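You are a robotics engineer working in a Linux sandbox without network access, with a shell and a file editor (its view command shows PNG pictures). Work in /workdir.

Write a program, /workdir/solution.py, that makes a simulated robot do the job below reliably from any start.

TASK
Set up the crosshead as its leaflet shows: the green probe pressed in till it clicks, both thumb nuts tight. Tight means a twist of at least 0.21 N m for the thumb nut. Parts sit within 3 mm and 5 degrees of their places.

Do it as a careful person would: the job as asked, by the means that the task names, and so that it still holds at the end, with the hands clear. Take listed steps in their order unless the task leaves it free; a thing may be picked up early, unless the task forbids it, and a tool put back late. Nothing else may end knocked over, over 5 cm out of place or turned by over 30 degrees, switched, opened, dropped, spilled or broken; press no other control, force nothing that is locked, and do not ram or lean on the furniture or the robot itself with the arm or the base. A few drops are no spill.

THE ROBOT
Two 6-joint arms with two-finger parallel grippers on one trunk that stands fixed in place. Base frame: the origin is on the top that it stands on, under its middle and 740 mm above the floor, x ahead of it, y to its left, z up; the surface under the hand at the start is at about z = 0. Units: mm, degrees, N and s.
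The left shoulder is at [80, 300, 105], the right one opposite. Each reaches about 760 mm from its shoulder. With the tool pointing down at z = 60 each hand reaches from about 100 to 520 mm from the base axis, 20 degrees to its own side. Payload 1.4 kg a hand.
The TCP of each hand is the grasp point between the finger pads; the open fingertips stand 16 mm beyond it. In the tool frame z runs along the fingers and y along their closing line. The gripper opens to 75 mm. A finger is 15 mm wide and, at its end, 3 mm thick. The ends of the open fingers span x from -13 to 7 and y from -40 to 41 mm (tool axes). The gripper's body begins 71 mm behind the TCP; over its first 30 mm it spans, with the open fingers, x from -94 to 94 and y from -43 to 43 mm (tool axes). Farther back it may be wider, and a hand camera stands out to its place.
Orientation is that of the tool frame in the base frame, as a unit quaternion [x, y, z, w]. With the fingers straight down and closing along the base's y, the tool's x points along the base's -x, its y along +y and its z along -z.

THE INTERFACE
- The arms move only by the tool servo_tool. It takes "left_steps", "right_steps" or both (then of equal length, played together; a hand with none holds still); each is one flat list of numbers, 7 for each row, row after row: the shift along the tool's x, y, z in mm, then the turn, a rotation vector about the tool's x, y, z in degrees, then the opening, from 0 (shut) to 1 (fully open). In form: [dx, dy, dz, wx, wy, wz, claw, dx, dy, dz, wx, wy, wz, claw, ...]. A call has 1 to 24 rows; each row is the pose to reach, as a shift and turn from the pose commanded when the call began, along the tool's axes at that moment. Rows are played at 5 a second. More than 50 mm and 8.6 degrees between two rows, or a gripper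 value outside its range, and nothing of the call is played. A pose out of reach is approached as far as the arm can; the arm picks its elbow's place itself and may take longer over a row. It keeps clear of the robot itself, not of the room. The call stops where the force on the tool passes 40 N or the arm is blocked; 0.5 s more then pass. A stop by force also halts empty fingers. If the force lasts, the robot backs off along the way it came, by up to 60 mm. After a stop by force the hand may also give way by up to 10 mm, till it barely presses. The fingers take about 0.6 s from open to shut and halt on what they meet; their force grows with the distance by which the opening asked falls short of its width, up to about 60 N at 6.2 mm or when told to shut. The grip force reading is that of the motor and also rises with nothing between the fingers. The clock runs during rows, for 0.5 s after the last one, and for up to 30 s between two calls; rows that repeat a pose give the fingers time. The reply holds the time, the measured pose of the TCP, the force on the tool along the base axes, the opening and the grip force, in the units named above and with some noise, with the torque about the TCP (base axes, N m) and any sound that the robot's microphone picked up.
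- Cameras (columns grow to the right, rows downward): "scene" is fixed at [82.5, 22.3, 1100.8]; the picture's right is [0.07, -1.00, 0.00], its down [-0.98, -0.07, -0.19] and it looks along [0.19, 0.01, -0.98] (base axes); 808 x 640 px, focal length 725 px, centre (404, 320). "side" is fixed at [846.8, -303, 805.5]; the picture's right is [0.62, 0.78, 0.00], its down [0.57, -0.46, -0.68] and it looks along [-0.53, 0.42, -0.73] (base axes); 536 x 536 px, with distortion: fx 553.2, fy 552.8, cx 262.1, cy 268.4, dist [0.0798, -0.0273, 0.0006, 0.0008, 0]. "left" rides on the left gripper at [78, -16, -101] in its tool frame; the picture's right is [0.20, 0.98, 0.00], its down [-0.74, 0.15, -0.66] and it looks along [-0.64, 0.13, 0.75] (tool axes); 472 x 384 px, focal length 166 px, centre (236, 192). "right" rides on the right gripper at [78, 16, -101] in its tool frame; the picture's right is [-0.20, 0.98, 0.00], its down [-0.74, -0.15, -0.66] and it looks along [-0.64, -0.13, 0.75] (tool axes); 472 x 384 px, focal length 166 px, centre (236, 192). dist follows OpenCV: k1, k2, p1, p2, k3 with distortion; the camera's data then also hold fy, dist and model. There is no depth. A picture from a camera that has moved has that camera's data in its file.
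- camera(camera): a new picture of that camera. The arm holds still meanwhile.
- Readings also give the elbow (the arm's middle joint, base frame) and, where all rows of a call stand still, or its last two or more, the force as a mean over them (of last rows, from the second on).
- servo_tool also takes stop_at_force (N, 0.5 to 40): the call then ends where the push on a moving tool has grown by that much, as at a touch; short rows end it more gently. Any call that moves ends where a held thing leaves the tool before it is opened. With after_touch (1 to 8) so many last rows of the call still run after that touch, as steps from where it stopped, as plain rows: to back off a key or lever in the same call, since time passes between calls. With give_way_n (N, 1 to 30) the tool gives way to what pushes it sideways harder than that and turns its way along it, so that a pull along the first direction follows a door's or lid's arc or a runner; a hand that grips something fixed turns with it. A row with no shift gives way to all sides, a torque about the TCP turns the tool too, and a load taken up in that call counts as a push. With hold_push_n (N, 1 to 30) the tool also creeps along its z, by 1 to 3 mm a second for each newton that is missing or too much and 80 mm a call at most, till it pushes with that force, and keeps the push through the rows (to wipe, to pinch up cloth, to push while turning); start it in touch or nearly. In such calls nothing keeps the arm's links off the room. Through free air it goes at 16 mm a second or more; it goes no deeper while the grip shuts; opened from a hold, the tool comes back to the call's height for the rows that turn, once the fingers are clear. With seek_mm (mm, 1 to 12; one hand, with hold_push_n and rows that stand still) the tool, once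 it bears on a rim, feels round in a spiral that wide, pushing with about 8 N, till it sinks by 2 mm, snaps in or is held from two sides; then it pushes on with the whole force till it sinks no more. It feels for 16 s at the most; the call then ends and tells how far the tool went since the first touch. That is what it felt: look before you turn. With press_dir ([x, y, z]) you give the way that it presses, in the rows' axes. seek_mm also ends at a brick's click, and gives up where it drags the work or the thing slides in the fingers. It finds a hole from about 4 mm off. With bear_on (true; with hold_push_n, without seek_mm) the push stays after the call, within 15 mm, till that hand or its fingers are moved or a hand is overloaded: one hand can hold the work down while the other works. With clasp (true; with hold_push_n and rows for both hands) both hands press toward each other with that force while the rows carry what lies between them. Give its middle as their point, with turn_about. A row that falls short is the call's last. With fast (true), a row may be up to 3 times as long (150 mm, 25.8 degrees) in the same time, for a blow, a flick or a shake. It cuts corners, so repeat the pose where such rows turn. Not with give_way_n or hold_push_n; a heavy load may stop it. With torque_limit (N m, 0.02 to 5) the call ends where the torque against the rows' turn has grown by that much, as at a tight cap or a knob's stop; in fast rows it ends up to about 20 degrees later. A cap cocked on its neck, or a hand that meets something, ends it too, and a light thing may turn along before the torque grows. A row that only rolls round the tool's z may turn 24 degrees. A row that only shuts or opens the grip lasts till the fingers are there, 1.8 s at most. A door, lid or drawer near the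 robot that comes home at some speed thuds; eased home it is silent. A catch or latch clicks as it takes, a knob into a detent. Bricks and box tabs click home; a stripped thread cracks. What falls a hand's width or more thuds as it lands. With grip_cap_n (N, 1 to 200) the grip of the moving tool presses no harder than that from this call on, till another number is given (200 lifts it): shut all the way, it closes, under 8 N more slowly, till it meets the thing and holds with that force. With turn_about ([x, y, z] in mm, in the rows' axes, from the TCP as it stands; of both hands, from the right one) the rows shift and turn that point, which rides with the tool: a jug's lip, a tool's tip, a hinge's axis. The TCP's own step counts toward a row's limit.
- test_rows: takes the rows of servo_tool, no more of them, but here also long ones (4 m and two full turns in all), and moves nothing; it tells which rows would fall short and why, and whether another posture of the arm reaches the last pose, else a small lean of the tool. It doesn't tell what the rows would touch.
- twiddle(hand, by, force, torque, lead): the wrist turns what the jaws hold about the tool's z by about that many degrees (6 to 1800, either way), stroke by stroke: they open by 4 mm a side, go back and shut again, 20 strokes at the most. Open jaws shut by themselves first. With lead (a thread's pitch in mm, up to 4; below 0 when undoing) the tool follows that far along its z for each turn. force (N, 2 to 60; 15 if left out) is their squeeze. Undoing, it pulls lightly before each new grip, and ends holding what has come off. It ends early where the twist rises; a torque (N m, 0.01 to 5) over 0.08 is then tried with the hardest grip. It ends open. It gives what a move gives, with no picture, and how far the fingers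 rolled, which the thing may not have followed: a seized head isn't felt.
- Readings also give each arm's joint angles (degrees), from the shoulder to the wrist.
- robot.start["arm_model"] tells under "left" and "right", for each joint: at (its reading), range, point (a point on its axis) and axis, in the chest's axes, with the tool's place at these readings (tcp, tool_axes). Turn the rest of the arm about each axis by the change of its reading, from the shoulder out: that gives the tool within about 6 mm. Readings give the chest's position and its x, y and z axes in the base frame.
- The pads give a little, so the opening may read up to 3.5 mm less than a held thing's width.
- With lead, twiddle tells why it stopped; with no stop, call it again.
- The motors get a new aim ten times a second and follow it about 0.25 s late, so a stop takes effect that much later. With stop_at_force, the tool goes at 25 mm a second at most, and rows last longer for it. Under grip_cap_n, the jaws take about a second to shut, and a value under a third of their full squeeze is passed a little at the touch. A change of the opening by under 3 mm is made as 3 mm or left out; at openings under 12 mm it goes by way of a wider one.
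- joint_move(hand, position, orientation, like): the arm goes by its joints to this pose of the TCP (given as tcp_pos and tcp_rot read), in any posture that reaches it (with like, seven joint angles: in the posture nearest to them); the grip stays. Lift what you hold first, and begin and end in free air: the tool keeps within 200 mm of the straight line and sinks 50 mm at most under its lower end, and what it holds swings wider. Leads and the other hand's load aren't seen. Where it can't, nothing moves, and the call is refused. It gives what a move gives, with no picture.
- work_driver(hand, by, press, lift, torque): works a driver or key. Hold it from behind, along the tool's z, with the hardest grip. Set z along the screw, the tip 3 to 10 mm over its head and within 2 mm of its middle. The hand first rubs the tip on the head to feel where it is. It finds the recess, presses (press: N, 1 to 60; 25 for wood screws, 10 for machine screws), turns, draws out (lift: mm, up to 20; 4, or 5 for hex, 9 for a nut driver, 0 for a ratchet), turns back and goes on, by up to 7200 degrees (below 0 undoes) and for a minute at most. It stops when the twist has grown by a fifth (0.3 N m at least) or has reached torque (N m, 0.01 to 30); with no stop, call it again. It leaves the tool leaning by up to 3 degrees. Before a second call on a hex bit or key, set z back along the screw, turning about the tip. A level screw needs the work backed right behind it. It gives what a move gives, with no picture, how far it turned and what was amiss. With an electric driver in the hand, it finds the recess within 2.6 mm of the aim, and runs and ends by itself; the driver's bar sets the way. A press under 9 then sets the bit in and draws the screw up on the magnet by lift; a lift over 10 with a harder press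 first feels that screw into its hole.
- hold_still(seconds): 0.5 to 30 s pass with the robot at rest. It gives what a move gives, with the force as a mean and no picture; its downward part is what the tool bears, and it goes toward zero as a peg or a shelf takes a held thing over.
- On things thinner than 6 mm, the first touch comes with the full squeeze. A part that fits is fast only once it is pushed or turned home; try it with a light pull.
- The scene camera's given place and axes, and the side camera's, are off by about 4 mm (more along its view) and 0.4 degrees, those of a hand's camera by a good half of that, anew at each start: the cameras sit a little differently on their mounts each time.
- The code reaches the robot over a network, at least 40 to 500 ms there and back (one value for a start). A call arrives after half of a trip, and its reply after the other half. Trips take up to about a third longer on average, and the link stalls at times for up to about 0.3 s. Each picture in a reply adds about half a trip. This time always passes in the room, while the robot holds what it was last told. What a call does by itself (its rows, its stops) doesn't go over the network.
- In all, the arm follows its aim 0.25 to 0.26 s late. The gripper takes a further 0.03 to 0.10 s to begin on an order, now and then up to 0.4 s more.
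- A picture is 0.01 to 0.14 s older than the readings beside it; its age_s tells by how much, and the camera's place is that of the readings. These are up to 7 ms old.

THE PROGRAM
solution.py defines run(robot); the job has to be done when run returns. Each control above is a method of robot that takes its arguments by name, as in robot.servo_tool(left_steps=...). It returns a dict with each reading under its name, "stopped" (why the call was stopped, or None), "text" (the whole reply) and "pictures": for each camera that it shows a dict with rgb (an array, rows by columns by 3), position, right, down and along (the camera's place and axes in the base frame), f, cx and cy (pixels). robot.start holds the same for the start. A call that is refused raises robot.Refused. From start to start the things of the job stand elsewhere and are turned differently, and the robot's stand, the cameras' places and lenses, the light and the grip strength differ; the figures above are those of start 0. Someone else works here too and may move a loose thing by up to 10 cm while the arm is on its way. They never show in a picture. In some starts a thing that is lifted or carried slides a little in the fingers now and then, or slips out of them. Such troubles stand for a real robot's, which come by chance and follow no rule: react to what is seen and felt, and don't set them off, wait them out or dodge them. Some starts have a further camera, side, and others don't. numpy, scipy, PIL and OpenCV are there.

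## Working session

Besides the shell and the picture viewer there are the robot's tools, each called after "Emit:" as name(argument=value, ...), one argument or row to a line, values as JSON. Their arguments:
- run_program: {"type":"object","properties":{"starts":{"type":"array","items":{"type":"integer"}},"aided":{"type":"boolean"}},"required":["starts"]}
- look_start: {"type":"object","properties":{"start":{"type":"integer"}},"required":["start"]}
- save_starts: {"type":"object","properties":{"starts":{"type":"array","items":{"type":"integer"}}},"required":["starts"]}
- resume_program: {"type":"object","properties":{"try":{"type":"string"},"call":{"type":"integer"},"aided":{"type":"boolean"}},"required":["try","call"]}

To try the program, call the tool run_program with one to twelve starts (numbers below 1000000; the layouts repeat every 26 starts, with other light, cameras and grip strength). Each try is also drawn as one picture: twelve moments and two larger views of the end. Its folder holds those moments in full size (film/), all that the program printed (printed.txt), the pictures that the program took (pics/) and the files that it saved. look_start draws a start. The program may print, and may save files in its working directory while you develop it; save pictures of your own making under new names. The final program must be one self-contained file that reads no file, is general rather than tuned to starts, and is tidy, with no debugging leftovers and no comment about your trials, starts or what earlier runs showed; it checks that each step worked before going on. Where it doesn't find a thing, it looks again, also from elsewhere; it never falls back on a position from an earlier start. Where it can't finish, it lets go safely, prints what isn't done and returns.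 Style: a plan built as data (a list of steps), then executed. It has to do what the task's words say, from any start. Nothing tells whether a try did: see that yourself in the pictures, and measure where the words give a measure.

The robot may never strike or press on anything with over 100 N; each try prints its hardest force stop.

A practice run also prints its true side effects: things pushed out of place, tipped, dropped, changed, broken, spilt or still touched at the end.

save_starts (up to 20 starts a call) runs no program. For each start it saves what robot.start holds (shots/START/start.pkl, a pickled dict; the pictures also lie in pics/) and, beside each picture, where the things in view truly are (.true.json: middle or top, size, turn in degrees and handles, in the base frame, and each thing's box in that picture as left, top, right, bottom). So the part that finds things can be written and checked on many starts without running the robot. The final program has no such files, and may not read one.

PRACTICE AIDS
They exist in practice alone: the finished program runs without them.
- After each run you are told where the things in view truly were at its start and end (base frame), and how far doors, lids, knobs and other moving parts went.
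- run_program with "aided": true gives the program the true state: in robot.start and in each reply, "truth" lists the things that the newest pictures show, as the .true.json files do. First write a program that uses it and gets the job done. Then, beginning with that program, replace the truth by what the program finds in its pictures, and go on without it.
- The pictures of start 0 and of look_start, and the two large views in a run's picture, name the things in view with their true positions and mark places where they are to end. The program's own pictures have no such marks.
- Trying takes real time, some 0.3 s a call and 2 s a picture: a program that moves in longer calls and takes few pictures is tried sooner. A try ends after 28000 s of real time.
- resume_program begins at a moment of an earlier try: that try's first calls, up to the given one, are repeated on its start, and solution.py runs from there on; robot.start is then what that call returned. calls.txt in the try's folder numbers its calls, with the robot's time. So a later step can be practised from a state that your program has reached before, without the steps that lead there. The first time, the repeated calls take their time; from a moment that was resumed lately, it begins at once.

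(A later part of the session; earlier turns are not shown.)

```bash
cd /workdir; cat src/f_survey.py src/g_planning.py
```

```text
# ---------------------------------------------------------------- finding things by their colours

TABLE_COLOUR = np.array([0.66, 1.0, 0.83], np.float32)
STANDING, LYING = np.eye(4), pose(about(1, 84.5), (-29, 0, 4.6))
LEANING = pose(about(1, 36))


def ramp(x, low, high):
    return np.clip((x - low) / (high - low), 0, 1)


def colour_maps(view, covered=()):
    """How much each pixel looks like each material; spheres in `covered` blank out the arms."""
    r, g, b = np.moveaxis(view.rgb, -1, 0)
    table = (g > 1.25 * r) & (g > 1.05 * b) & (g < 2 * r)
    typical = np.median(view.rgb[table], 0) if table.any() else 100 * TABLE_COLOUR
    r, g, b = np.moveaxis(view.rgb / typical * TABLE_COLOUR + 0.02, -1, 0)
    grey = (r + g + b) / 3
    solid, warm, blue = ramp(r / g, 0.74, 0.86), ramp(b / r, 0.9, 0.76), ramp(b / g, 1.15, 1.35)
    green = ramp(b / g, 0.74, 0.64) * ramp(r / g, 0.72, 0.6)
    plain = solid * (1 - warm) * (1 - blue)
    brightest = cv2.dilate(grey, np.ones((7, 7)))
    maps = {"solid": solid, "warm": warm * solid, "blue": blue, "green": green,
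            "table": (1 - solid) * (1 - blue) * (1 - green),
            "steel": plain * ramp(grey, 0.6, 0.9), "black": solid * (1 - warm) * ramp(grey, 1.5, 1.2), "cold": 1 - warm * ramp(grey, 0.5, 1),
            "white": solid * ramp(b / r, 0.6, 0.72) * ramp(grey, 0.9, 1.2),
            "hole": ramp(grey / brightest, 0.85, 0.6), "shade": ramp(grey / brightest, 0.9, 0.75),
            "face": ramp(grey / brightest, 0.55, 0.75)}
    seen = np.ones(grey.shape, np.float32)
    for x, y, z, radius in covered:
        point = carry(inverse(view.T), (x, y, z))
        if point[2] > radius:
            cv2.circle(seen, np.round(view.pixels(point)).astype(int), int(radius * view.focal[0] / point[2]), 0, -1)
    seen[[0, -1]] = seen[:, [0, -1]] = 0
    return {name: (m * seen + 0.5 * (1 - seen) * (name == "table")).astype(np.float32) for name, m in maps.items()}


def circles(z, *radii):
    return np.vstack([r * spokes(12) + z * UP for r in radii])


def lattice(xs, ys, zs):
    return np.array(list(itertools.product(xs, ys, zs)), float)


def border(z, a, b):
    return np.vstack([lattice((-a, a), np.linspace(-b, b, 5), [z]), lattice(np.linspace(-a, a, 5), (-b, b), [z])])


@dataclass
class Look:
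    """How a thing looks when it rests in one way: zones of (material, points, share expected)."""

    kind: str
    zones: list
    rest: np.ndarray = field(default_factory=lambda: STANDING)
    yaws: tuple = (0,)
    stride: float = 1.2


LOOKS = [
    Look("sleeve", [("steel", circles(40, 17, 24), 1), ("table", circles(40, 32), 0.7), ("hole", circles(30, 1), 0.7)]),
    Look("guider", [("warm", circles(20, 7, 13), 0.9), ("table", circles(20, 20), 0.7), ("face", circles(20, 13), 0.9),
                    ("shade", circles(28, 5), 0.8)]),
    Look("ring", [("warm", circles(16, 18.5, 24), 1), ("table", circles(16, 32), 0.7), ("cold", circles(16, 4, 11), 0.8)]),
    Look("carrier", [("black", circles(22, 19, 24), 1), ("table", circles(14, 35), 0.9), ("shade", circles(22, 14), 0.4)]),
    Look("die", [("steel", circles(17, 13), 0.9), ("steel", circles(26, 5), 0.9), ("table", circles(17, 21), 0.8)]),
    Look("heater", [("white", circles(58, 1, 5.5), 1), ("face", circles(58, 1), 1), ("table", circles(58, 12.5), 0.7)]),
    Look("probe", [("green", circles(46, 1, 4), 1), ("warm", circles(22, 13), 0.6)], flat(0, 0, 0, 22)),
    Look("plate", [("black", lattice((-53, -30, -18, 18, 30, 53), (-15, 15), [10]), 1), ("table", border(5, 64, 28), 0.9),
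                   ("table", circles(5, 4), 0.8)], yaws=range(0, 180, 6), stride=3),
    Look("collar", [("steel", circles(9, 7.7), 0.9), ("hole", circles(9, 1), 1), ("table", circles(9, 15), 0.8)]),
    Look("nut", [("warm", circles(14, 7, 12), 1), ("face", circles(14, 7, 11), 1), ("hole", circles(14, 1), 1),
                 ("table", circles(14, 20), 0.7)]),
    Look("heater", [("white", lattice([-4], (-4, 4), (41, 47, 54)), 1), ("solid", lattice([-4], [0], (4, 12, 20, 28)), 0.8),
                    ("table", lattice([0], (-9.5, 9.5), (2, 12, 22)), 0.9), ("table", lattice([0], (-13, 13), (42, 54)), 0.9),
                    ("table", lattice([0], (-3, 3), (-6, 65)), 0.9)], LYING, range(0, 360, 8), 2),
]
BLOCK_LOOK = Look("block", [("steel", lattice((-52, -27, 27, 52), (-52, -25, 25, 52), [TOP]), 1), ("blue", border(10, 67, 79), 0.5),
                            ("table", border(10, 100, 94), 0.8), ("face", border(TOP, 54, 54), 1)], yaws=range(0, 180, 5), stride=4)
RACK_LOOK = Look("rack", [("warm", lattice((-12, 12), np.linspace(-98, 98, 8), [44]), 1), ("table", border(30, 34, 116), 0.8)],
                 yaws=range(0, 180, 4), stride=5)
LEAFLET_LOOK = Look("leaflet", [("white", lattice([0], np.linspace(-200, 200, 9), (8, 50)), 0.8),
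                                ("table", lattice([0], np.linspace(-200, 200, 9), (-10, -25)), 0.9),
                                ("table", lattice([0], (-235, -222, 222, 235), (5, 20, 35)), 0.9),
                                ("hole", lattice([0], np.linspace(-190, 190, 20), np.linspace(20, 160, 8)), 0.12)],
                    LEANING, range(0, 360, 3), 8)


def likeness(view, maps, look, places, yaw):
    """Of many places on the table, those where a thing of this look may stand, with their scores."""
    scores, eye = np.ones(len(places)), inverse(view.T)
    for material, points, share in look.zones:
        local = carry(flat(0, 0, yaw) @ look.rest, points) @ eye[:3, :3].T
        value = sample(maps[material], view.pixels(carry(eye, places)[:, None] + local)).mean(1) / share
        scores = scores * (np.minimum(value, 1) + 0.1 * value) / 1.1
        places, scores = places[scores > 0.25], scores[scores > 0.25]
        if not len(places):
            break
    return places, scores


def spot(view, maps, look, count=8):
    """The best places for a look, as (score, pose), best first."""
    material, points, _ = look.zones[0]
    anchor = carry(look.rest, points[0])
    rows, columns = np.nonzero(maps[material] > 0.5)
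    hits = view.on_level(np.c_[columns, rows].astype(float), anchor[2])
    hits = hits[(np.abs(hits[:, 0] - 350) < 550) & (np.abs(hits[:, 1]) < 1100)]
    cells = np.round(hits[:, :2] / look.stride) @ (1, 1j)
    hits = hits[np.unique(cells, return_index=True)[1]]
    hits = hits[near_table(view, maps, hits, look)]
    found = []
    for yaw in look.yaws if len(hits) else ():
        places, scores = likeness(view, maps, look, hits - about(2, yaw) @ anchor, yaw)
        found += [(score, place, yaw) for score, place in zip(scores, places)]
    best = []
    for score, place, yaw in sorted(found, key=lambda f: -f[0]):
        T = flat(place[0], place[1], yaw) @ look.rest
        if all(norm(T[:2, 3] - other[:2, 3]) > 15 for _, other in best):
            best.append((score, T))
        if len(best) == count:
            break
    return best


def near_table(view, maps, points, look):
    """Which points show close enough to the table's colour to be the rim of a thing."""
    away = cv2.distanceTransform((maps["table"] < 0.9).astype(np.uint8), cv2.DIST_L2, 3)
    return sample(away, view.project(points)) * norm(points - view.T[:3, 3], axis=1) / view.focal[0] < 15 + 8 * look.stride


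def blank(view, maps, thing):
    """Takes a known thing out of the colour maps."""
    points = thing.shape.hull[thing.shape.hull[:, 0] == 0] if thing.kind == "leaflet" else thing.shape.hull
    outline = cv2.convexHull(view.project(carry(thing.T, points[points[:, 2] != STUD_TOP] * 0.95)).astype(np.int32))
    for name, m in maps.items():
        cv2.fillConvexPoly(m, outline, 0.7 if name == "table" else 0)
# ---------------------------------------------------------------- planning grasps and ways

TILTS, HEADINGS = np.arange(-10.0, 46.0, 5.0), np.arange(0.0, 360.0, 10.0)
GRIPS = {  # width between the pads, height of the fingertips over the part's foot
    "sleeve": (54, 32), "guider": (30, 12), "ring": (54, 3), "carrier": (54, 8), "die": (32, 10.5),
    "heater": (16, 40), "probe": (14, 27), "plate": (42, 2), "collar": (22, 2), "nut": (30, 5.5)}
CRUISE_FLOOR = 60.0


def grasp(kind, place, tilt, heading):
    """The tool's pose that holds an upright part standing at a place."""
    R = tool_turn(tilt, heading)
    height = GRIPS[kind][1] + 6.5 * np.abs(np.sin(np.radians(tilt)))
    return pose(R, place + np.asarray(height)[..., None] * UP - R @ (-1, 0, TIP))


def rate(arm, poses, opening, rise, things):
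    """What it costs to work at tool poses and come to them from above; infinite where it cannot be done."""
    q = arm.posture(np.array([raised(poses, h) for h in (0, min(12, rise), (12 + rise) / 2, rise)]))
    slack = arm.chain.slack(q).min(0)
    costs, able = np.full(slack.shape, np.inf), slack > 2
    if able.any():
        q = q[:, able]
        gaps = clearance(arm.spheres(q, opening), things)
        cost = 25 / (slack[able] + 1) + np.maximum(11 - gaps[1:].min(0), 0) + (np.abs(q[0, :, 5]) + np.abs(q[0, :, 4] - 90)) / 90
        own = arm.chain.self_gap(q).min(0)
        costs[able] = np.where((gaps.min(0) > 0) & (own > -25), cost + np.maximum(25 - own, 0) / 4, np.inf)
    return costs


def grasp_costs(arm, kind, T, opening, rise, things):
    """The headings with which to hold an upright part at a pose, and their costs for each tilt."""
    headings = bearing(T[:, 0]) + np.array([0.0, 180.0]) if kind == "plate" else HEADINGS
    return headings, rate(arm, grasp(kind, T[:3, 3], TILTS[:, None], headings), opening, rise, things)


def cruise_postures(arm, ends):
    """Postures high over the table to pass through between two others."""
    found = []
    for q in ends:
        reach = norm((arm.chain.forward(q)[:3, 3] - arm.chain.base)[:2])
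        for radius, height in itertools.product((reach, 0.5 * reach + 90, 170), (150, 220, 300)):
            R = tool_turn(np.array([0, 10, 20, 30, 45, 60]), 0)
            options = arm.chain.backward(pose(R, arm.chain.base * (1, 1, 0) + (radius, 0, height)))
            found += [(q[0], *o[1:5], q[5]) for o in options[arm.chain.slack(options) > 4][:1]]
    return found


def route(arm, goal, things):
    """Postures that lead the arm and what it holds clear of the things to a goal."""
    nodes = np.array([arm.q, goal, *cruise_postures(arm, (arm.q, goal))])
    poses = arm.forward(nodes)
    load = None if arm.held is None else carry(arm.grip, arm.held.shape.hull)
    lengths = np.maximum(np.abs(nodes[:, None] - nodes).max(-1), norm(poses[:, None, :3, 3] - poses[:, :3, 3], axis=-1) / 4)
    at_ends = np.minimum(clearance(arm.spheres(nodes[:2], arm.opening, load), things), arm.chain.self_gap(nodes[:2]))

    @functools.lru_cache(maxsize=None)
    def room(i, j):
        q = np.linspace(nodes[i], nodes[j], int(lengths[i, j] / 2.5) + 2)
        spheres, tool = arm.spheres(q, arm.opening, load), arm.forward(q)[:, None, :3, 3]
        away = norm(tool - poses[:2, :3, 3], axis=-1)
        aside = norm((tool - poses[:2, :3, 3])[..., :2], axis=-1).min(1)
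        if ((spheres[..., 2] - spheres[..., 3]).min(1) < np.minimum(aside - 10, CRUISE_FLOOR)).any():
            return -1.0
        gaps = np.minimum(clearance(spheres, things), arm.chain.self_gap(q))
        return np.where(gaps < (at_ends - 2 + away / 8).min(1), gaps, 40).min()

    ways = [(0, *via, 1) for count in range(3) for via in itertools.permutations(range(2, len(nodes)), count)]
    ways.sort(key=lambda way: sum(lengths[leg] + 3 for leg in zip(way, way[1:])))
    for margin in (24, 14, 6):
        for way in ways:
            if all(room(*leg) > margin for leg in zip(way, way[1:])):
                return nodes[list(way[1:])]
    raise Trouble(f"no clear way for the {arm.side} arm")
```

```bash
cd /workdir; cat src/h_job.py src/z_plan.py; cat dev/hooks.py dev/build.py dev/e1.py dev/lg.sh
```

```text
# ---------------------------------------------------------------- the job

PARKED = np.array([-130.0, -20, 80, 80, 90, 0])
PECKS = [(0, 0), (0, 0), (1.5, 0), (-1.5, 0), (0, 1.5), (0, -1.5), (3, 0), (-3, 0), (1.5, 1.5), (-1.5, -1.5), (1.5, -1.5), (-1.5, 1.5)]
PART_COUNTS = {"heater": 4, "collar": 2, "nut": 2}


@dataclass(frozen=True)
class Step:
    """One part and its seat in the block's frame. The other heights count from the seat."""

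    kind: str
    seat: tuple
    entry: float  # where the part meets its hole or stud
    rise: float   # where it hangs clear over everything
    finish: str = ""
    rest: float = 0.0  # where it comes to rest before the finish


@dataclass
class Hold:
    """A way to move a part: the arm, the fingers' tilt, and their heading at either end."""

    cost: float
    arm: Arm
    thing: Thing
    tilt: float
    take: float
    put: float


def shifts(T, span, step, yaws=(0,)):
    """Poses round T on its level."""
    offsets = np.arange(-span, span + 0.1, step)
    turns = pose(about(2, np.array(yaws, float)) @ T[:3, :3], T[:3, 3])
    return (pose(p=lattice(offsets, offsets, [0]))[:, None] @ turns).reshape(-1, 4, 4)


class Job:
    def __init__(self, robot):
        self.robot = robot
        self.arms = [Arm(robot, side) for side in ("left", "right")]
        self.things = [Thing("post", POST, np.eye(4))] + [Thing("base", ARM_BASE, flat(*a.chain.base[:2])) for a in self.arms]
        self.block = None

    def loose(self, kind):
        return [t for t in self.things if t.kind == kind and not t.fitted]

    def others(self, *things):
        return [t for t in self.things if t not in things]

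    # ------------------------------------------------------------ looking over the table

    def park(self, arm, swing=PARKED[0]):
        """Folds the arm high over its base and swings it out of the way."""
        folded, parked = np.r_[arm.q[0], PARKED[1:]], np.r_[swing, PARKED[1:]]
        if np.abs(arm.q - folded).max() < 4:
            arm.sweep([parked])
        elif self.block is None:
            arm.sweep([np.r_[arm.q[0], PARKED[1], arm.q[2:]], folded, parked])
        else:
            arm.sweep([*route(arm, folded, self.others(arm.held)), parked])

    def overview(self, camera="scene"):
        picture = self.robot.camera(camera=camera)["pictures"][camera]
        view = View(picture, camera_pose(picture))
        covered = []
        for arm in self.arms:
            shoulder, elbow, _, _ = arm.chain.links(arm.q)
            covered += [*arm.spheres(arm.q, OPENING), *((*p, 50) for p in np.linspace(shoulder, elbow, 6))]
        return view, colour_maps(view, covered)

    def find_fixtures(self, view, maps):
        for _, T in spot(view, maps, BLOCK_LOOK, 1):
            fits = [fit_shape(view, BLOCK, T @ flat(0, 0, yaw), np.array([5, 5, 0, 0, 0, 4]), reaches=(4, 3, 2, 1.5))
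                    for yaw in (0, 90, 180, 270)]
            darkness = [sample(maps["hole"], view.project(carry(f.T, (*PROBE_HOLE, TOP)))[None])[0] for f in fits]
            dbg("block", [f.agreement for f in fits], darkness)
            fit = fits[int(np.argmax([f.agreement + 0.2 * dark for f, dark in zip(fits, darkness)]))]
            if fit.agreement > 0.5:
                self.block = Thing("block", BLOCK, fit.T, True)
                self.things.append(self.block)
        for look, shape in ((RACK_LOOK, RACK), (LEAFLET_LOOK, LEAFLET)):
            for score, T in spot(view, maps, look, 1):
                dbg(look.kind, score, T[:2, 3], bearing(T[:, 0]))
                self.things.append(Thing(look.kind, shape, T, True))

    def find_parts(self, view, maps):
        """Adds the parts that a view shows and that are not yet known."""
        for thing in self.things:
            if thing.kind in ("block", "leaflet", "base"):
                blank(view, maps, thing)
        found = []
        for look in LOOKS:
            shape = SHAPES[look.kind]
            for score, T in spot(view, maps, look):
                if score > 0.5:
                    fit = fit_shape(view, shape, T, np.array([3, 3, 0, 0, 0, 5 * (len(look.yaws) > 1)]), pose(p=T[:3, 3]))
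                    found.append((score * min(1, fit.agreement / 0.7) ** 0.5, Thing(look.kind, shape, fit.T)))
        for score, thing in sorted(found, key=lambda f: -f[0]):
            parts = [t for t in self.things if t.kind in SHAPES]
            apart = all(t.shape.distance(carry(inverse(t.T) @ thing.T, thing.shape.hull * 0.6)).min() > 0
                        and norm((t.place - thing.place)[:2]) > 15 for t in parts)
            if score > 0.6 and apart and sum(t.kind == thing.kind for t in parts) < PART_COUNTS.get(thing.kind, 1):
                self.things.append(thing)
                dbg("found", thing.kind, score, thing.place)

    def survey(self):
        for arm in self.arms:
            self.park(arm)
        view, maps = self.overview()
        self.find_fixtures(view, maps)
        self.find_parts(view, maps)

    # ------------------------------------------------------------ looking closely

    def travel(self, arm, T):
        arm.sweep(route(arm, arm.posture(T), self.others(arm.held)))

    def locate(self, arm, view, thing, span):
        """Fits a thing's edges to a hand camera's view, searching `span` mm round its known place."""
        hiders = [(t.shape, t.T) for t in self.others(thing, arm.held) if t.kind in (*SHAPES, "block", "rack")]
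        hiders += [(arm.held.shape, arm.pose @ arm.grip)] if arm.held else []
        step = max(norm(view.T[:3, 3] - carry(thing.T, thing.shape.middle)) / view.focal[0], span / 14)
        yaws = (-4, 0, 4) if thing.kind in ("block", "plate") and span > 10 else (0,)
        lean = span / 6 if thing.kind == "block" else 1.0
        spread = np.array([span, span, min(span, 8), lean, lean, 4])
        fit = search_shape(view, thing.shape, thing.T, spread, shifts(thing.T, span, step, yaws), others=hiders,
                           reaches=(4, 3, 2, 1.5, 1.5) if span > 20 else (3, 2, 1.5, 1.5))
        dbg_fit("locate " + thing.kind, view, thing.shape, fit, hiders)
        return fit

    def viewpoints(self, arm, point, distances):
        """Safe postures from which the hand camera sees a point."""
        R = tool_turn(np.array([5.0, 20, 35, 50])[:, None], np.arange(0, 360, 20.0)).reshape(-1, 1, 3, 3)
        aims = lattice((15, 70), (-35, 35), distances)
        q = arm.posture(pose(R, point - (R @ aims[..., None])[..., 0])).reshape(-1, 6)
        q = q[(arm.chain.slack(q) > 6) & (arm.chain.self_gap(q) > 25)]
        return q[clearance(arm.spheres(q, OPENING), self.things) > 32]

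    def calibrate(self, arm):
        """Learns how the arm truly moves from views of the block."""
        top = carry(self.block.T, TOP * UP)
        options = self.viewpoints(arm, top, (130, 180))
        if len(options) < 12:
            options = self.viewpoints(arm, top, (130, 180, 230, 280))
        chosen = [options[norm(options - np.median(options, 0), axis=1).argmin()]]
        while len(chosen) < 6:
            chosen.append(options[norm((options[:, None] - chosen) * (2, 1.5, 1, 1, 1, 0.5), axis=-1).min(1).argmax()])
        mounted = False
        for q in [chosen[0], *sorted(chosen[1:], key=lambda q: q[5])]:
            arm.sweep(route(arm, q, self.things))
            view = arm.look()
            mounted = mounted or arm.find_mount(view)
            fit = self.locate(arm, view, self.block, 36 if not arm.sightings else 15)
            if fit.agreement > 0.55:
                arm.calibrate(view, self.block, fit)
                dbg("calibrated", arm.side, arm.offsets, untwist(arm.stand), arm.mount[:3, 3])
        if len(arm.sightings) < 3:
            raise Trouble(f"the {arm.side} hand's camera does not find the block")

    def sight(self, arm, thing, landmark, span):
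        """Looks at a loose part and notes where it stands."""
        view = arm.look()
        fit = self.locate(arm, view, thing, span)
        if fit.agreement < 0.5:
            raise Trouble(f"the {thing.kind} is not where it was")
        seen = inverse(view.T) @ fit.T
        arm.calibrate(view, landmark, fit)
        start = view.T @ seen
        fit = fit_shape(view, thing.shape, thing.T, np.array([10, 10, 0.05, 0, 0, 6 * (thing.kind == "plate")]), start=start)
        dbg("sighted", thing.kind, start[:3, 3], fit.T[:3, 3], fit.agreement)
        thing.T = fit.T

    def check_grip(self, arm, view):
        """Sees how the part lies in the fingers."""
        T = arm.pose @ arm.grip
        pivot = T @ flat(0, 0, 0, GRIPS[arm.held.kind][1] + 3)
        fit = search_shape(view, arm.held.shape, T, np.array([2, 0.7, 0.7, 0.5, 0.7, 0.5]), shifts(T, 2.4, 0.8), pivot=pivot,
                           others=[(BLOCK, self.block.T)])
        dbg_fit("grip " + arm.held.kind, view, arm.held.shape, fit, [])
        if fit.agreement > 0.45:
            arm.grip = inverse(arm.pose) @ fit.T
        return fit.agreement

    # ------------------------------------------------------------ taking and placing

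    def seat(self, step, block):
        return block @ flat(*step.seat[:2], 90, step.seat[2])

    def choose(self, step):
        """The best way to bring one of the loose parts to a step's seat."""
        width, seat, options = GRIPS[step.kind][0], self.seat(step, self.block.T), []
        for arm in self.arms:
            put = grasp_costs(arm, step.kind, seat, width + 8, step.rise, self.things)
            for thing in self.loose(step.kind):
                take = grasp_costs(arm, step.kind, thing.T, min(width + 16, OPENING), lift_height(thing), self.others(thing))
                options.append((arm, thing, take, put))
        for _ in range(60):
            totals = np.array([take[1].min(1) + put[1].min(1) + np.abs(TILTS - 10) / 10 for _, _, take, put in options])
            k, i = np.unravel_index(totals.argmin(), totals.shape)
            if np.isinf(totals[k, i]):
                break
            arm, thing, take, put = options[k]
            chosen = []
            for (headings, costs), T in ((take, thing.T), (put, seat)):
                j = costs[i].argmin()
                if arm.reaches(grasp(step.kind, T[:3, 3], TILTS[i], headings[j])):
                    chosen.append(headings[j])
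                else:
                    costs[i, j] = np.inf
            if len(chosen) == 2:
                return Hold(totals[k, i], arm, thing, TILTS[i], *chosen)
        raise Trouble(f"no way to take the {step.kind}")

    def take(self, hold):
        arm, thing = hold.arm, hold.thing
        width = GRIPS[thing.kind][0]
        landmark = Thing(thing.kind, thing.shape, thing.T)

        def aim():
            heading = hold.take
            if thing.kind == "plate":
                heading += (bearing(thing.T[:, 0]) - heading + 90) % 180 - 90
            return grasp(thing.kind, thing.place, hold.tilt, heading), heading

        arm.opening = OPENING
        T, _ = aim()
        near = raised(T, lift_height(thing))
        postures = arm.posture(np.array([shifted(T, (*side, 0) + up * UP) for up in (95, 75, 55)
                                         for side in [*(70 * spokes(8)[:, :2]), *(40 * spokes(8)[:, :2])]]))
        postures = postures[(arm.chain.slack(postures) > 3) & (arm.chain.self_gap(postures) > 25)]
        local = carry(inverse(arm.mount), (inverse(arm.forward(postures)) @ np.r_[thing.place, 1])[:, :3])
        postures = postures[(clearance(arm.spheres(postures, OPENING), self.things) > 22)
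                            & (local[:, 1] / local[:, 2] < -0.25) & (local[:, 1] / local[:, 2] > -0.9)]
        if len(postures):
            arm.sweep(route(arm, postures[0], self.things))
            self.sight(arm, thing, landmark, 18)
        self.travel(arm, raised(aim()[0], lift_height(thing)))
        arm.set_opening(width + 16)
        self.sight(arm, thing, landmark, 6 if len(postures) else 15)
        T, heading = aim()
        arm.settle(raised(T, lift_height(thing) - 6), tolerance=1.5)
        arm.line(raised(T, 4), 6)
        arm.settle(T, tolerance=1)
        dbg("at grasp", untwist(inverse(T) @ arm.pose), arm.force)
        arm.set_opening(0)
        dbg("shut", arm.width, arm.reply[arm.side + "_finger_force"], untwist(inverse(T) @ arm.pose), arm.force)
        if not width - 4.5 < arm.width < width + 1.5:
            raise Trouble(f"the fingers missed the {thing.kind}")
        arm.held, arm.grip = thing, inverse(arm.pose) @ flat(*thing.place[:2], heading, thing.place[2])
        arm.grip = shifted(arm.grip, (0, -carry(arm.grip, GRIPS[thing.kind][1] * UP)[1], 0))
        arm.line(raised(arm.pose, lift_height(thing)), 8)
        self.check_grip(arm, arm.look())

    def see_block(self, arm):
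        """Where the block stands for this arm in this posture."""
        view = arm.look()
        fit = self.locate(arm, view, self.block, 6)
        if fit.agreement > 0.5:
            arm.calibrate(view, self.block, fit)
            fit = self.locate(arm, view, self.block, 3)
        return view, fit.T if fit.agreement > 0.5 else self.block.T

    def place(self, step, hold):
        arm, thing = hold.arm, hold.arm.held
        turn = hold.put - bearing(self.seat(step, self.block.T)[:, 0])
        turn = 180 * round(turn / 180) if step.kind == "plate" else turn

        def aim(block, x, y, height):
            return self.seat(step, block) @ flat(0, 0, turn) @ flat(x, y, 0, height) @ inverse(arm.grip)

        def foot():
            return carry(inverse(self.seat(step, block) @ flat(0, 0, turn)), arm.foot)

        self.travel(arm, aim(self.block.T, 0, 0, step.rise))
        view, block = self.see_block(arm)
        self.check_grip(arm, view)
        for x, y in PECKS:
            arm.line(aim(block, x, y, step.entry + 6), free=foot()[2] > step.entry + 2)
            arm.settle(aim(block, x, y, step.entry + 2.5), arm.grip[:3, 3])
            dbg("above", x, y, foot())
            arm.line(aim(block, x, y, step.entry - 5), 2, free=False)
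            dbg("peck", foot() - step.entry * UP, arm.load(arm.foot))
            if foot()[2] < step.entry - 2.3:
                break
        else:
            raise Trouble(f"the {step.kind} does not go in")
        arm.line(aim(block, *foot()[:2], step.rest - 3), 4, free=False)
        dbg("down", foot(), arm.load(arm.foot))
        for force in (5, 10) if step.finish != "press" else (5, 10, 15, 20, 25, 30):
            if foot()[2] > step.rest + 1 or step.finish == "press":
                arm.bear(arm.foot, force)
                dbg("borne", force, foot(), arm.load(arm.foot), arm.force)
        arm.bear(arm.foot, 1)
        dbg("seat", step.kind, foot())
        thing.T, thing.fitted = self.seat(step, self.block.T) @ flat(0, 0, 0, step.rest), True
        arm.set_opening(GRIPS[step.kind][0] + 8)
        arm.held = None
        arm.line(raised(arm.pose, step.rise + 5), 8)
        view = arm.look()
        self.locate(arm, view, thing, 3)

    def strokes(self, step, things):
        """The arm, the tilt and the headings, clockwise, of the longest stroke that turns a nut."""
        place, found = self.seat(step, self.block.T)[:3, 3] - 8 * UP, []
        for arm in self.arms:
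            radial = bearing(place - arm.chain.base)
            headings = radial + np.arange(110, -111, -5.0)
            costs = rate(arm, grasp("nut", place, TILTS[:, None], headings), 48, 4, things)
            for tilt, row in zip(TILTS, costs):
                for able, run in itertools.groupby(zip(row < 12, headings), key=lambda pair: pair[0]):
                    run = [heading for _, heading in run]
                    found += [(min(5 * len(run), 165) - 2 * abs(tilt), arm, tilt, run)] * int(able)
        _, arm, tilt, run = max(found, key=lambda f: f[0])
        spare = max(len(run) - 33, 0) // 2
        return arm, tilt, run[spare], run[-1 - spare]

    def screw(self, step):
        nut = min((t for t in self.things if t.kind == "nut"), key=lambda t: norm(t.place - self.seat(step, self.block.T)[:3, 3]))
        arm, tilt, first, last = self.strokes(step, self.others(nut))
        dbg("strokes", arm.side, tilt, first, last)
        self.clear_way(arm)
        middle = (first + last) / 2
        arm.opening = 48
        self.travel(arm, raised(grasp("nut", nut.place, tilt, middle), 18))
        view, block = self.see_block(arm)
        place = self.seat(step, block)[:3, 3] - 8 * UP
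        arm.line(grasp("nut", place, tilt, middle), 6)

        def arc(a, b, pace):
            return arm.posture(grasp("nut", place, tilt, np.linspace(a, b, int(abs(a - b) / pace) + 2)[1:]))

        at = middle
        for stroke in range(24):
            arm.follow(arc(at, first, 20), fast=True, free=False)
            arm.settle(grasp("nut", place, tilt, first), tolerance=1.5)
            arm.set_opening(0, grip_cap_n=12)
            dbg("grip", arm.width, arm.reply[arm.side + "_finger_force"], arm.load(place))
            arm.follow(arc(first, last, 8), free=False)
            load = arm.load(place)
            dbg("stroke", stroke, arm.width, load, arm.reply[arm.side + "_wrist_torque"], arm.aim - arm.q)
            self.locate(arm, arm.look(), nut, 8)
            arm.set_opening(48)
            at = last
            if -load[5] > 0.13:
                break
        arm.follow(arc(at, middle, 20), fast=True, free=False)
        arm.settle(grasp("nut", place, tilt, middle), tolerance=1.5)
        arm.set_opening(0, grip_cap_n=200)
        for torque in (0.1, 0.2, 0.3, 0.35, 0.35, 0.35, 0.35):
            arm.bear(place, 0, torque)
            dbg("twist", torque, bearing(arm.pose[:, 1]), arm.load(place), arm.reply[arm.side + "_wrist_torque"])
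        arm.bear(place)
        arm.set_opening(48)
        arm.line(raised(arm.pose, 30), 8)
        nut.T = self.seat(step, self.block.T)

    def clear_way(self, worker):
        for arm in self.arms:
            if arm is not worker and np.abs(arm.q - PARKED).max() > 4:
                self.park(arm)
        if not worker.sightings:
            self.calibrate(worker)

    def refind(self):
        """Forgets the loose parts and looks for them anew."""
        for arm in self.arms:
            self.park(arm)
        self.things = [t for t in self.things if t.fitted or t.kind not in SHAPES]
        self.find_parts(*self.overview())

    def perform(self, step):
        for attempt in range(3):
            try:
                return self.attempt(step)
            except Trouble as trouble:
                dbg("TROUBLE", trouble)
                if any(a.held for a in self.arms):
                    raise
                self.refind()

    def attempt(self, step):
        hold = self.choose(step)
        dbg("hold", step, hold.arm.side, hold.cost, hold.tilt, hold.take, hold.put)
        if not hold.arm.sightings:
            self.clear_way(hold.arm)
            hold = self.choose(step)
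        self.clear_way(hold.arm)
        self.take(hold)
        self.place(step, hold)
        if step.finish == "screw":
            _dump(self, "screw%d" % PLAN.index(step))
            self.screw(step)


def lift_height(thing):
    """How far the fingers rise from a grasp to stand clear over the part."""
    return max(thing.shape.height - GRIPS[thing.kind][1], thing.place[2]) + 14
# ---------------------------------------------------------------- the plan

PLAN = [
    Step("sleeve", (0, 0, 40), 30, 42),
    Step("guider", (0, 0, 68.5), 11.5, 24),
    Step("ring", (0, 0, 80), 8.5, 40),
    Step("carrier", (0, 0, 90), 6, 32),
    Step("die", (0, 0, 104), 8, 20),
    *(Step("heater", (x, y, 32.5), 37.5, 49) for x, y in HEATER_HOLES),
    Step("probe", (*PROBE_HOLE, 48), 22, 33, "press"),
    Step("plate", (0, 0, 121), 29, 40),
    *(Step("collar", (x, y, 131), 19, 30) for x, y in STUDS),
    *(Step("nut", (x, y, 140), 11, 22, "screw", 7) for x, y in STUDS),
]


def run(robot):
    job = Job(robot)
    job.survey()
    for step in PLAN:
        job.perform(step)
import time as _t, pickle as _pk, traceback as _tb
np.set_printoptions(precision=2,suppress=True,linewidth=220)
_LOG=open('log.txt','w',buffering=1); _N=[0,0,0.]; _T0=_t.time(); _FITS=[]
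def _f(a):
    if isinstance(a,(float,np.floating)): return '%.2f'%a
    if isinstance(a,list): return '['+' '.join(_f(x) for x in a)+']'
    return str(a)
def dbg(*a): _LOG.write('%d t%.0f '%(_N[0],_N[2])+' '.join(_f(x) for x in a)+'\n')
def dbg_fit(tag,view,shape,fit,others):
    _N[1]+=1; dbg('#%d'%_N[1],tag,'agree %.2f n %d'%(fit.agreement,fit.count),fit.shift)
    c=view.project(carry(fit.T,shape.middle+(UP*0 if shape is not BLOCK else UP*0))); d=norm(view.T[:3,3]-carry(fit.T,shape.middle)); half=float(np.clip(1.3*shape.reach*view.focal[0]/d,28,130)); k=160/half
    M=np.array([[k,0,k*(half-c[0])],[0,k,k*(half-c[1])]],float)
    im=cv2.warpAffine((255*(np.clip(view.rgb,0,255)/255)**.8).astype(np.uint8)[:,:,::-1].copy(),M,(320,320),flags=cv2.INTER_CUBIC)
    o=Outline(view,shape,fit.T,others)
    if len(o.points):
        for p in o.at(fit.T)[0]@M[:,:2].T+M[:,2]: cv2.circle(im,tuple(np.round(p*4).astype(int)),4,(0,0,255),-1,cv2.LINE_AA,2)
    cv2.putText(im,'%s %.2f'%(tag,fit.agreement),(3,314),0,.5,(0,255,255),1); cv2.imwrite('f%03d.jpg'%_N[1],im,[cv2.IMWRITE_JPEG_QUALITY,92])
    _FITS.append(dict(given=view.given,i=_N[1],call=_N[0],tag=tag,cam=view.T.copy(),T=fit.T.copy(),tool=view.hiders[0][1] if view.hiders else None,width=2*view.hiders[0][0].half if view.hiders else None,agree=fit.agreement))
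_KEYS={'stopped','text','pictures','truth'}
class _Robot:
    def __init__(s,r): s._r=r; s.start=r.start; s.Refused=r.Refused
    def __getattr__(s,n):
        f=getattr(s._r,n)
        def g(**k):
            r=f(**k); _N[0]+=1; _N[2]=r.get('clock',_N[2])
            if r.get('stopped'): dbg('STOPPED',r['stopped'])
            for key in r:
                if key not in _KEYS and key not in s.start and not any(w in key for w in ('mean force','joints allow','taken','stopped in','stops so far')) and n!='test_rows': dbg('KEY',n,key,str(r[key])[:200])
            return r
        return g
import sys as _sys, types as _ty
def _named(robot): return dict(SHAPES,BLOCK=BLOCK,RACK=RACK,POST=POST,LEAFLET=LEAFLET,robot=robot)
def _mod(): m=_ty.ModuleType(__name__); m.__dict__.update(globals()); _sys.modules[__name__]=m
def _dump(job,name):
    _mod(); ids={id(v):k for k,v in _named(job.robot).items()}
    ids.update({id(a.reply):'reply' for a in job.arms})
    class P(_pk.Pickler):
        def persistent_id(s,o): return ids.get(id(o))
    P(open('state_%s.pkl'%name,'wb')).dump((job,_N[0])); dbg('STATE',name,'call',_N[0])
def _load(robot,path):
    _mod(); d=_named(robot); d['reply']=robot.start
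    class U(_pk.Unpickler):
        def persistent_load(s,k): return d[k]
    job,_N[0]=U(open(path,'rb')).load(); return job
_perform=Job.perform
def _perf(job,step):
    _dump(job,PLAN.index(step)); return _perform(job,step)
Job.perform=_perf
_run=run
def run(robot):
    try: globals().get('devrun',_run)(_Robot(robot))
    except Exception: dbg(_tb.format_exc()); print(_tb.format_exc()[-400:])
    finally: _pk.dump(_FITS,open('fits.pkl','wb')); dbg('END real %.0f'%(_t.time()-_T0))
_vinit=View.__init__
def _vi(s,p,*a): _vinit(s,p,*a); s.given=np.array(p['position'])
View.__init__=_vi
"""build.py [final | extra.py]"""
import glob,sys,re
src='\n\n\n'.join(open(f).read().strip('\n') for f in sorted(glob.glob('/workdir/src/*.py')))+'\n'
a=sys.argv[1] if len(sys.argv)>1 else ''
if a=='final': src=re.sub(r'(?m)^ *dbg(_fit)?\(.*\n','',src)
else: src="import os; os.environ['OMP_NUM_THREADS']=os.environ['OPENBLAS_NUM_THREADS']='1'\n"+src+'\n\n'+open('/workdir/dev/hooks.py').read()+(open(a).read() if a else '')
open('/workdir/solution.py','w').write(src); compile(src,'s','exec'); print(len(src.splitlines()),'lines')
def devrun(robot):
    job=Job(robot); job.survey()
    for step in PLAN: job.perform(step)
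    _dump(job,'end')
#!/bin/bash
# lg.sh [run] : compact log
r=${1:-$(ls -d /workdir/runs/*|tail -1)}; [ -d "$r" ] || r=$(ls -d /workdir/runs/$1*|tail -1)
grep -v -E " (found|calibrated) |stops so far|^left_|^right_|changed by as much" $r/log.txt | sed -E 's/ +/ /g; s/\[ /[/g; s/Step\(kind=//' | cut -c1-${W:-220}
```

```bash
cd /workdir; cat dev/fit2.py dev/zoom.py dev/sheet.py dev/lib.py dev/fake.py dev/t6.py dev/t5.py dev/e2.py; ls runs; nproc
```

```text
from zoom import *
import sys
def collect(runs,kind):
    out=[]
    for run in runs:
        R=sorted(glob.glob(f'/workdir/runs/{run}*'))[0]
        for f in pickle.load(open(R+'/fits.pkl','rb')):
            if f['tag'] in('locate '+kind,'grip '+kind) and f['agree']>0.55 and (f['tag'][0]=='g' or f['T'][2,3]<28):
                out.append((*picture(run,f['i']),run))
    return out
def fit(data,make,x0,sig,pivot_z,hide=lambda f:[],rounds=4):
    x=np.array(x0,float); poses=[f['T'] for f,v,r in data]; piv=pose(p=(0,0,pivot_z))
    spread=np.array([5,5,5,.5,.7,.01])
    for it in range(rounds):
        sh=make(x); H=np.diag(1/np.array(sig)**2.); g=(x-x0)/np.array(sig)**2.; tot=[]
        for k,(f,v,r) in enumerate(data):
            ft=fit_shape(v,sh,f['T'],spread,f['T']@piv,poses[k],hide(f),reaches=(2,1.5)); poses[k]=T=ft.T
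            eye=carry(inverse(T),v.T[:3,3]); o=Outline(v,sh,T,hide(f)); P0=sh.edges(eye)[0]
            idx=[np.argmin(norm(P0-p,axis=1)) for p in o.points]
            target,normal,w=o.measure(T,1.5); e=((o.at(T)[0]-target)*normal).sum(1); w=w/(1+(e/.4)**2)**2
            Jp=np.array([((o.at(T@piv@twist(d)@inverse(piv))[0]-target)*normal).sum(1)-e for d in .01*np.eye(6)]).T/.01
            Jx=[]
            for d in 1e-3*np.eye(len(x)):
                P=make(x+d).edges(eye)[0]
                Jx.append((((v.project(carry(T,P[idx]))-target)*normal).sum(1)-e)/1e-3 if len(P)==len(P0) else 0*e)
            Jx=np.array(Jx).T; A=np.linalg.inv(Jp.T@(w[:,None]*Jp)+np.diag(spread**-2.)); B=Jx.T@(w[:,None]*Jp)
            H+=Jx.T@(w[:,None]*Jx)-B@A@B.T; g+=Jx.T@(w*e)-B@A@(Jp.T@(w*e)+ft.shift/spread**2); tot.append(ft.agreement)
        x=x-np.linalg.solve(H,g); print(x,np.sqrt(np.diag(np.linalg.inv(H))),np.mean(tot))
    return make(x),poses
if __name__=='__main__':
  if sys.argv[1]=='heater':
    data=collect(['017','019','020','021'],'heater'); print(len(data))
    make=lambda x: turned_shape([(0,1,x[0],x[1]),(1,38,x[1],x[1]),(38,58,8,8)],[],[(0,x[0]),(x[2],x[3]),(x[4],x[5]),(58,x[6])],[(1.5,37,x[1],x[1]),(38.5,57,x[7],x[7])],1.5)
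    sh,poses=fit(data,make,[3.6,4.7,38,7.9,57.6,7.8,4.3,8],[1,1,1,.3,1,.3,1,.05],48,rounds=6)
  else:
    data=collect(['017'],'probe'); print(len(data))
    make=lambda x: turned_shape([(0,2,x[0],x[1]),(2,22,x[1],x[1]),(22,46,6.8,6.8)],[],[(0,x[0]),(x[2],x[3]),(x[4],x[5])],[(2.5,21,x[1],x[1]),(23,45,x[6],x[6])],1.5)
    sh,poses=fit(data,make,[1.2,2.3,22,6.8,45.8,6.8,7],[1,1,.3,.3,.3,.3,.1],34,lambda f:[(RACK,flat(*f['T'][:2,3]))] if f['tag'][0]=='l' else [],rounds=6)
  for (f,v,r),T in zip(data,poses): print(r,f['i'],f['tag'][:4],'elev %.0f'%(90-angle(v.T[:3,3]-T[:3,3],T[:3,2])),carry(inverse(f['T']),T[:3,3]),T[:3,3] if f['tag'][0]=='l' else '')
  pick=list(range(len(data)))[-4:]
  cv2.imwrite('/workdir/tmp/a.png',np.hstack([overlay(data[k][1],[(sh,poses[k],(0,0,255))],None,40,5) for k in pick]))
"""zoom.py run i,i half kind : raw zoom round a fit's pose"""
from lib import *
import sys
from PIL import Image
_C={}
def picture(run,i):
    R=sorted(glob.glob(f'/workdir/runs/{run}*'))[0]
    if R not in _C: _C[R]=pickle.load(open(R+'/fits.pkl','rb')),[(j,json.load(open(j))) for j in sorted(glob.glob(R+'/pics/*.json')) if 'true' not in j]
    F,J=_C[R]; f=[x for x in F if x['i']==i][0]
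    if 'given' in f: j,d=min(J,key=lambda jd:norm(np.array(jd[1]['position'])-f['given']))
    else:
        cams=[int(l.split()[0]) for l in open(R+'/calls.txt') if l.split()[-1]=='camera']; j,d=[x for x in J if '/000_' not in x[0]][sum(c<=f['call'] for c in cams)-1]
    v=View(dict(d,rgb=np.array(Image.open(j[:-5]+'.png').convert('RGB'))),f['cam'],[(Jaws(f['width']),f['tool'])] if f['tool'] is not None else [])
    return f,v
if __name__=='__main__':
    ims=[]; half=float(sys.argv[3]); sh=SHAPES.get(sys.argv[4],BLOCK)
    for i in map(int,sys.argv[2].split(',')):
        f,v=picture(sys.argv[1],i); c=v.project(carry(f['T'],UP*(float(sys.argv[5]) if len(sys.argv)>5 else sh.height/2)))
        ims.append(np.vstack([overlay(v,[],c,half,200/half),overlay(v,[(sh,f['T'],(0,0,255))],c,half,200/half)]))
    cv2.imwrite('/workdir/tmp/a.png',np.hstack(ims))
import sys,cv2,numpy as np,glob,os
def sheet(ims,cols,out='/workdir/tmp/a.png',labels=None):
    h=max(i.shape[0] for i in ims); w=max(i.shape[1] for i in ims)
    rows=(len(ims)+cols-1)//cols; G=np.zeros((rows*h,cols*w,3),np.uint8)
    for k,i in enumerate(ims):
        i=np.ascontiguousarray(i).copy()
        if labels: cv2.putText(i,str(labels[k]),(3,14),0,0.5,(0,0,0),3); cv2.putText(i,str(labels[k]),(3,14),0,0.5,(0,255,255),1)
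        G[k//cols*h:k//cols*h+i.shape[0],k%cols*w:k%cols*w+i.shape[1]]=i
    cv2.imwrite(out,G)
if __name__=='__main__':
    cols=int(sys.argv[1]); sc=float(sys.argv[2]); fs=sys.argv[3:]
    sheet([cv2.resize(cv2.imread(f),None,fx=sc,fy=sc,interpolation=cv2.INTER_CUBIC if sc>1 else cv2.INTER_AREA) for f in fs],cols,labels=[os.path.basename(f)[:-4] for f in fs])
import glob as _g, sys as _s
_s.path.insert(0,'/workdir/dev')
for _f in sorted(_g.glob('/workdir/src/*.py')): exec(compile(open(_f).read(),_f,'exec'))
def dbg(*a): pass
def dbg_fit(*a): pass
import pickle, json, os, glob, time
from sheet import sheet
from x1 import truth, start, loadlog, loadpics
np.set_printoptions(precision=2,suppress=True,linewidth=200)
def overlay(view,items,centre=None,half=40,k=5):
    """items: (shape,T,colour)"""
    c=view.project(carry(items[0][1],UP*items[0][0].height/2)) if centre is None else centre
    M=np.array([[k,0,k*(half-c[0])],[0,k,k*(half-c[1])]],float)
    im=cv2.warpAffine((255*(np.clip(view.rgb,0,255)/255)**.75).astype(np.uint8)[:,:,::-1].copy(),M,(int(2*half*k),int(2*half*k)),flags=cv2.INTER_CUBIC)
    for sh,T,col in items:
        o=Outline(view,sh,T,[(a,b) for a,b,_ in items if b is not T])
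        if len(o.points):
            for p in o.at(T)[0]@M[:,:2].T+M[:,2]: cv2.circle(im,tuple(np.round(p*4).astype(int)),5,col,-1,cv2.LINE_AA,2)
    return im
from lib import *
from calstudy import NAME
def world(s):
    """things from truth (leaflet from picture)"""
    S=start(s); tr=truth(s)
    pr=[t for t in tr if t['name']=='heat probe']
    pr=pr[0]; yaw=pr['yaw']+90; B=flat(*pr['centre'][:2],yaw)@flat(-145,130)
    things=[Thing('block',BLOCK,B),Thing('rack',RACK,B@flat(145,-218)),Thing('post',POST,np.eye(4)),Thing('base',ARM_BASE,flat(60,300)),Thing('base',ARM_BASE,flat(60,-300))]
    for t in tr:
        k=NAME.get(t['name'])
        if k: things.append(Thing(k,SHAPES[k],flat(*t['centre'][:2],t['yaw'],22 if k=='probe' else 0)))
    fn=f'/workdir/tmp/leaf{s}.pkl'
    if not os.path.exists(fn):
        P=S['pictures']['scene']; v=View(P,camera_pose(P)); c=[T for sc,T in spot(v,colour_maps(v),LEAFLET_LOOK,30) if abs((bearing(T[:,0])-yaw+180)%360-180)<5]
        pickle.dump(c[0],open(fn,'wb'))
    things.append(Thing('leaflet',LEAFLET,pickle.load(open(fn,'rb'))))
    class R: start=S
    return things,[Arm(R,h) for h in('left','right')]
from fake import *
import sys
SEATS=[('sleeve',0,0,40,30),('guider',0,0,70,10),('ring',0,0,80,33),('carrier',0,0,91,22),('die',0,0,103,10)]+[('heater',x,y,33,37) for x,y in HEATER_HOLES]+[('probe',-42,0,48,22),('plate',0,0,118,32)]+[('collar',x,y,128,22) for x,y in STUDS]+[('nut',x,y,137,13) for x,y in STUDS]
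for s in map(int,sys.argv[1:]):
    things,arms=world(s); B=things[0].T; t0=time.time(); out=[]
    for kind,x,y,z,depth in SEATS:
        cand=[t for t in things if t.kind==kind and not t.fitted]
        if not cand: out.append(kind[:3]+':-'); continue
        seat=B@flat(x,y,90,z); w=GRIPS[kind][0]; best=(np.inf,)
        put=[grasp_costs(a,kind,seat,w+8,depth+10,things)[0] for a in arms]; t=cand[0]; oth=[o for o in things if o is not t]
        take=[grasp_costs(a,kind,t.T,min(75,w+16),t.shape.height-GRIPS[kind][1]+12+(22 if kind=='probe' else 0),oth)[0] for a in arms]
        c=np.array(put)+np.array(take)+np.abs(TILTS-10)/10; i,j=np.unravel_index(c.argmin(),c.shape); r=min(norm((t.place-a.chain.base)[:2]) for a in arms)
        out.append(kind[:3]+':'+('%s%d(%d)'%('LR'[i],TILTS[j],c.min()) if np.isfinite(c.min()) else ('RELAY' if np.isfinite(take).any() else 'FAR%d'%r)+('' if np.isfinite(put).any() else '!NOPUT')))
        t.T=seat; t.fitted=True
    print(s,'%.1f'%(time.time()-t0),*out)
from lib import *
from calstudy import NAME
import sys
def covered(S):
    out=[]
    for h in ('left','right'):
        class R: start=S
        a=Arm(R,h); out.append(a.spheres(a.q,75)); sh,el,wr,_=a.chain.links(a.q); out.append([(*(sh+u*(el-sh)),48) for u in np.linspace(0,1,6)])
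    return np.vstack(out)
stat={}
for s in map(int,sys.argv[1:]):
    S=start(s); P=S['pictures']['scene']; v=View(P,camera_pose(P)); t0=time.time(); maps=colour_maps(v,covered(S)); tr=[t for t in truth(s) if t['name'] in NAME]
    done={}
    for look in LOOKS:
        for sc,T in spot(v,maps,look,7):
            if sc<.45: continue
            f=fit_shape(v,SHAPES[look.kind],T,np.array([3,3,0,0,0,5 if len(look.yaws)>1 else 0]),pivot=pose(p=T[:3,3])); ag=f.agreement; sc0=sc; sc=sc*min(1,ag/.7)**.5
            c=carry(T,SHAPES[look.kind].middle); d=[norm(c[:2]-t['centre'][:2]) for t in tr]; t=tr[int(np.argmin(d))]
            k=NAME[t['name']] if min(d)<22 else 'none'
            if k==look.kind and k in done and any(norm(c-x)<40 for x in done[k]): continue
            done.setdefault(k,[]).append(c) if k==look.kind else 0; stat.setdefault((look.kind+('' if look.rest is not LYING else '_L'),k),[]).append((round(sc,2),s,ag))
    t1=time.time()
    o=[]
    for look in (BLOCK_LOOK,RACK_LOOK,LEAFLET_LOOK):
        b=spot(v,maps,look,2); o.append(look.kind+' '+' '.join('%.2f(%d,%d,%d)'%(sc,T[0,3],T[1,3],bearing(T[:,0])) for sc,T in b[:1])+ (' next %.2f'%b[1][0] if len(b)>1 else ''))
    if o[2][8:12]<'1.1': print(s,'%.1f %.1f'%(t1-t0,time.time()-t1),*o,sep=' | ')
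for k in sorted(stat):
    a=sorted(stat[k])
    if a[-1][0]>.6: print(k,len(a),' '.join('%.2f/%d(%.1f)'%x for x in (a[:6] if k[0]==k[1] else a[::-1][:5])), 'med %.2f'%a[len(a)//2][0])
def devrun(robot):
    job=_load(robot,'/workdir/runs/020_start0/state_8.pkl'); step=PLAN[8]
    dbg('block',job.block.place)
    hold=job.choose(step); job.clear_way(hold.arm); hold=job.choose(step); arm=hold.arm
    def look():
        r=robot.camera(camera=arm.side); p=r['pictures'][arm.side]
        dbg('look',inverse(arm.chain.forward(arm.q))@np.r_[p['position'],1],p['age_s'],[(t['centre'],t['tilt']) for t in r['truth'] if 'heater' in t['name'] and abs(t['centre'][2]-61)>1 and (t['centre'][2]>30 or t['centre'][1]<-200)],arm.foot if arm.held else '')
        return View(p,arm.pose@arm.mount,[(Jaws(arm.width),arm.pose)])
    arm.look=look
    job.take(hold)
    turn=hold.put-90
    def aim(block,x,y,h): return job.seat(step,block)@flat(0,0,turn)@flat(x,y,0,h)@inverse(arm.grip)
    job.travel(arm,aim(job.block.T,0,0,step.rise)); view,block=job.see_block(arm); job.check_grip(arm,view)
    foot=lambda: carry(inverse(job.seat(step,block)@flat(0,0,turn)),arm.foot)-step.entry*UP
    def see():
        v=arm.look(); f=job.locate(arm,v,job.block,3); dbg('block moved',carry(f.T,(-40,-40,70))-carry(block,(-40,-40,70)),foot())
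        dbg_fit('held',v,arm.held.shape,Fit(arm.pose@arm.grip,0,0,0,0),[])
    see()
    for x in (0,3,6):
        arm.line(aim(block,x,0,step.entry+6),free=False); arm.settle(aim(block,x,0,step.entry+2.5),arm.grip[:3,3]); see()
        arm.line(aim(block,x,0,step.entry-5),2,free=False); see()
002_start1
004_start0
005_start0
006_start0
007_start0
008_start16
008_start22
009_start16
010_start0
011_start0
012_start0
013_start0
014_start0
015_start0
016_start0
017_start0
018_start0
019_start0
020_start0
021_start0
2
```

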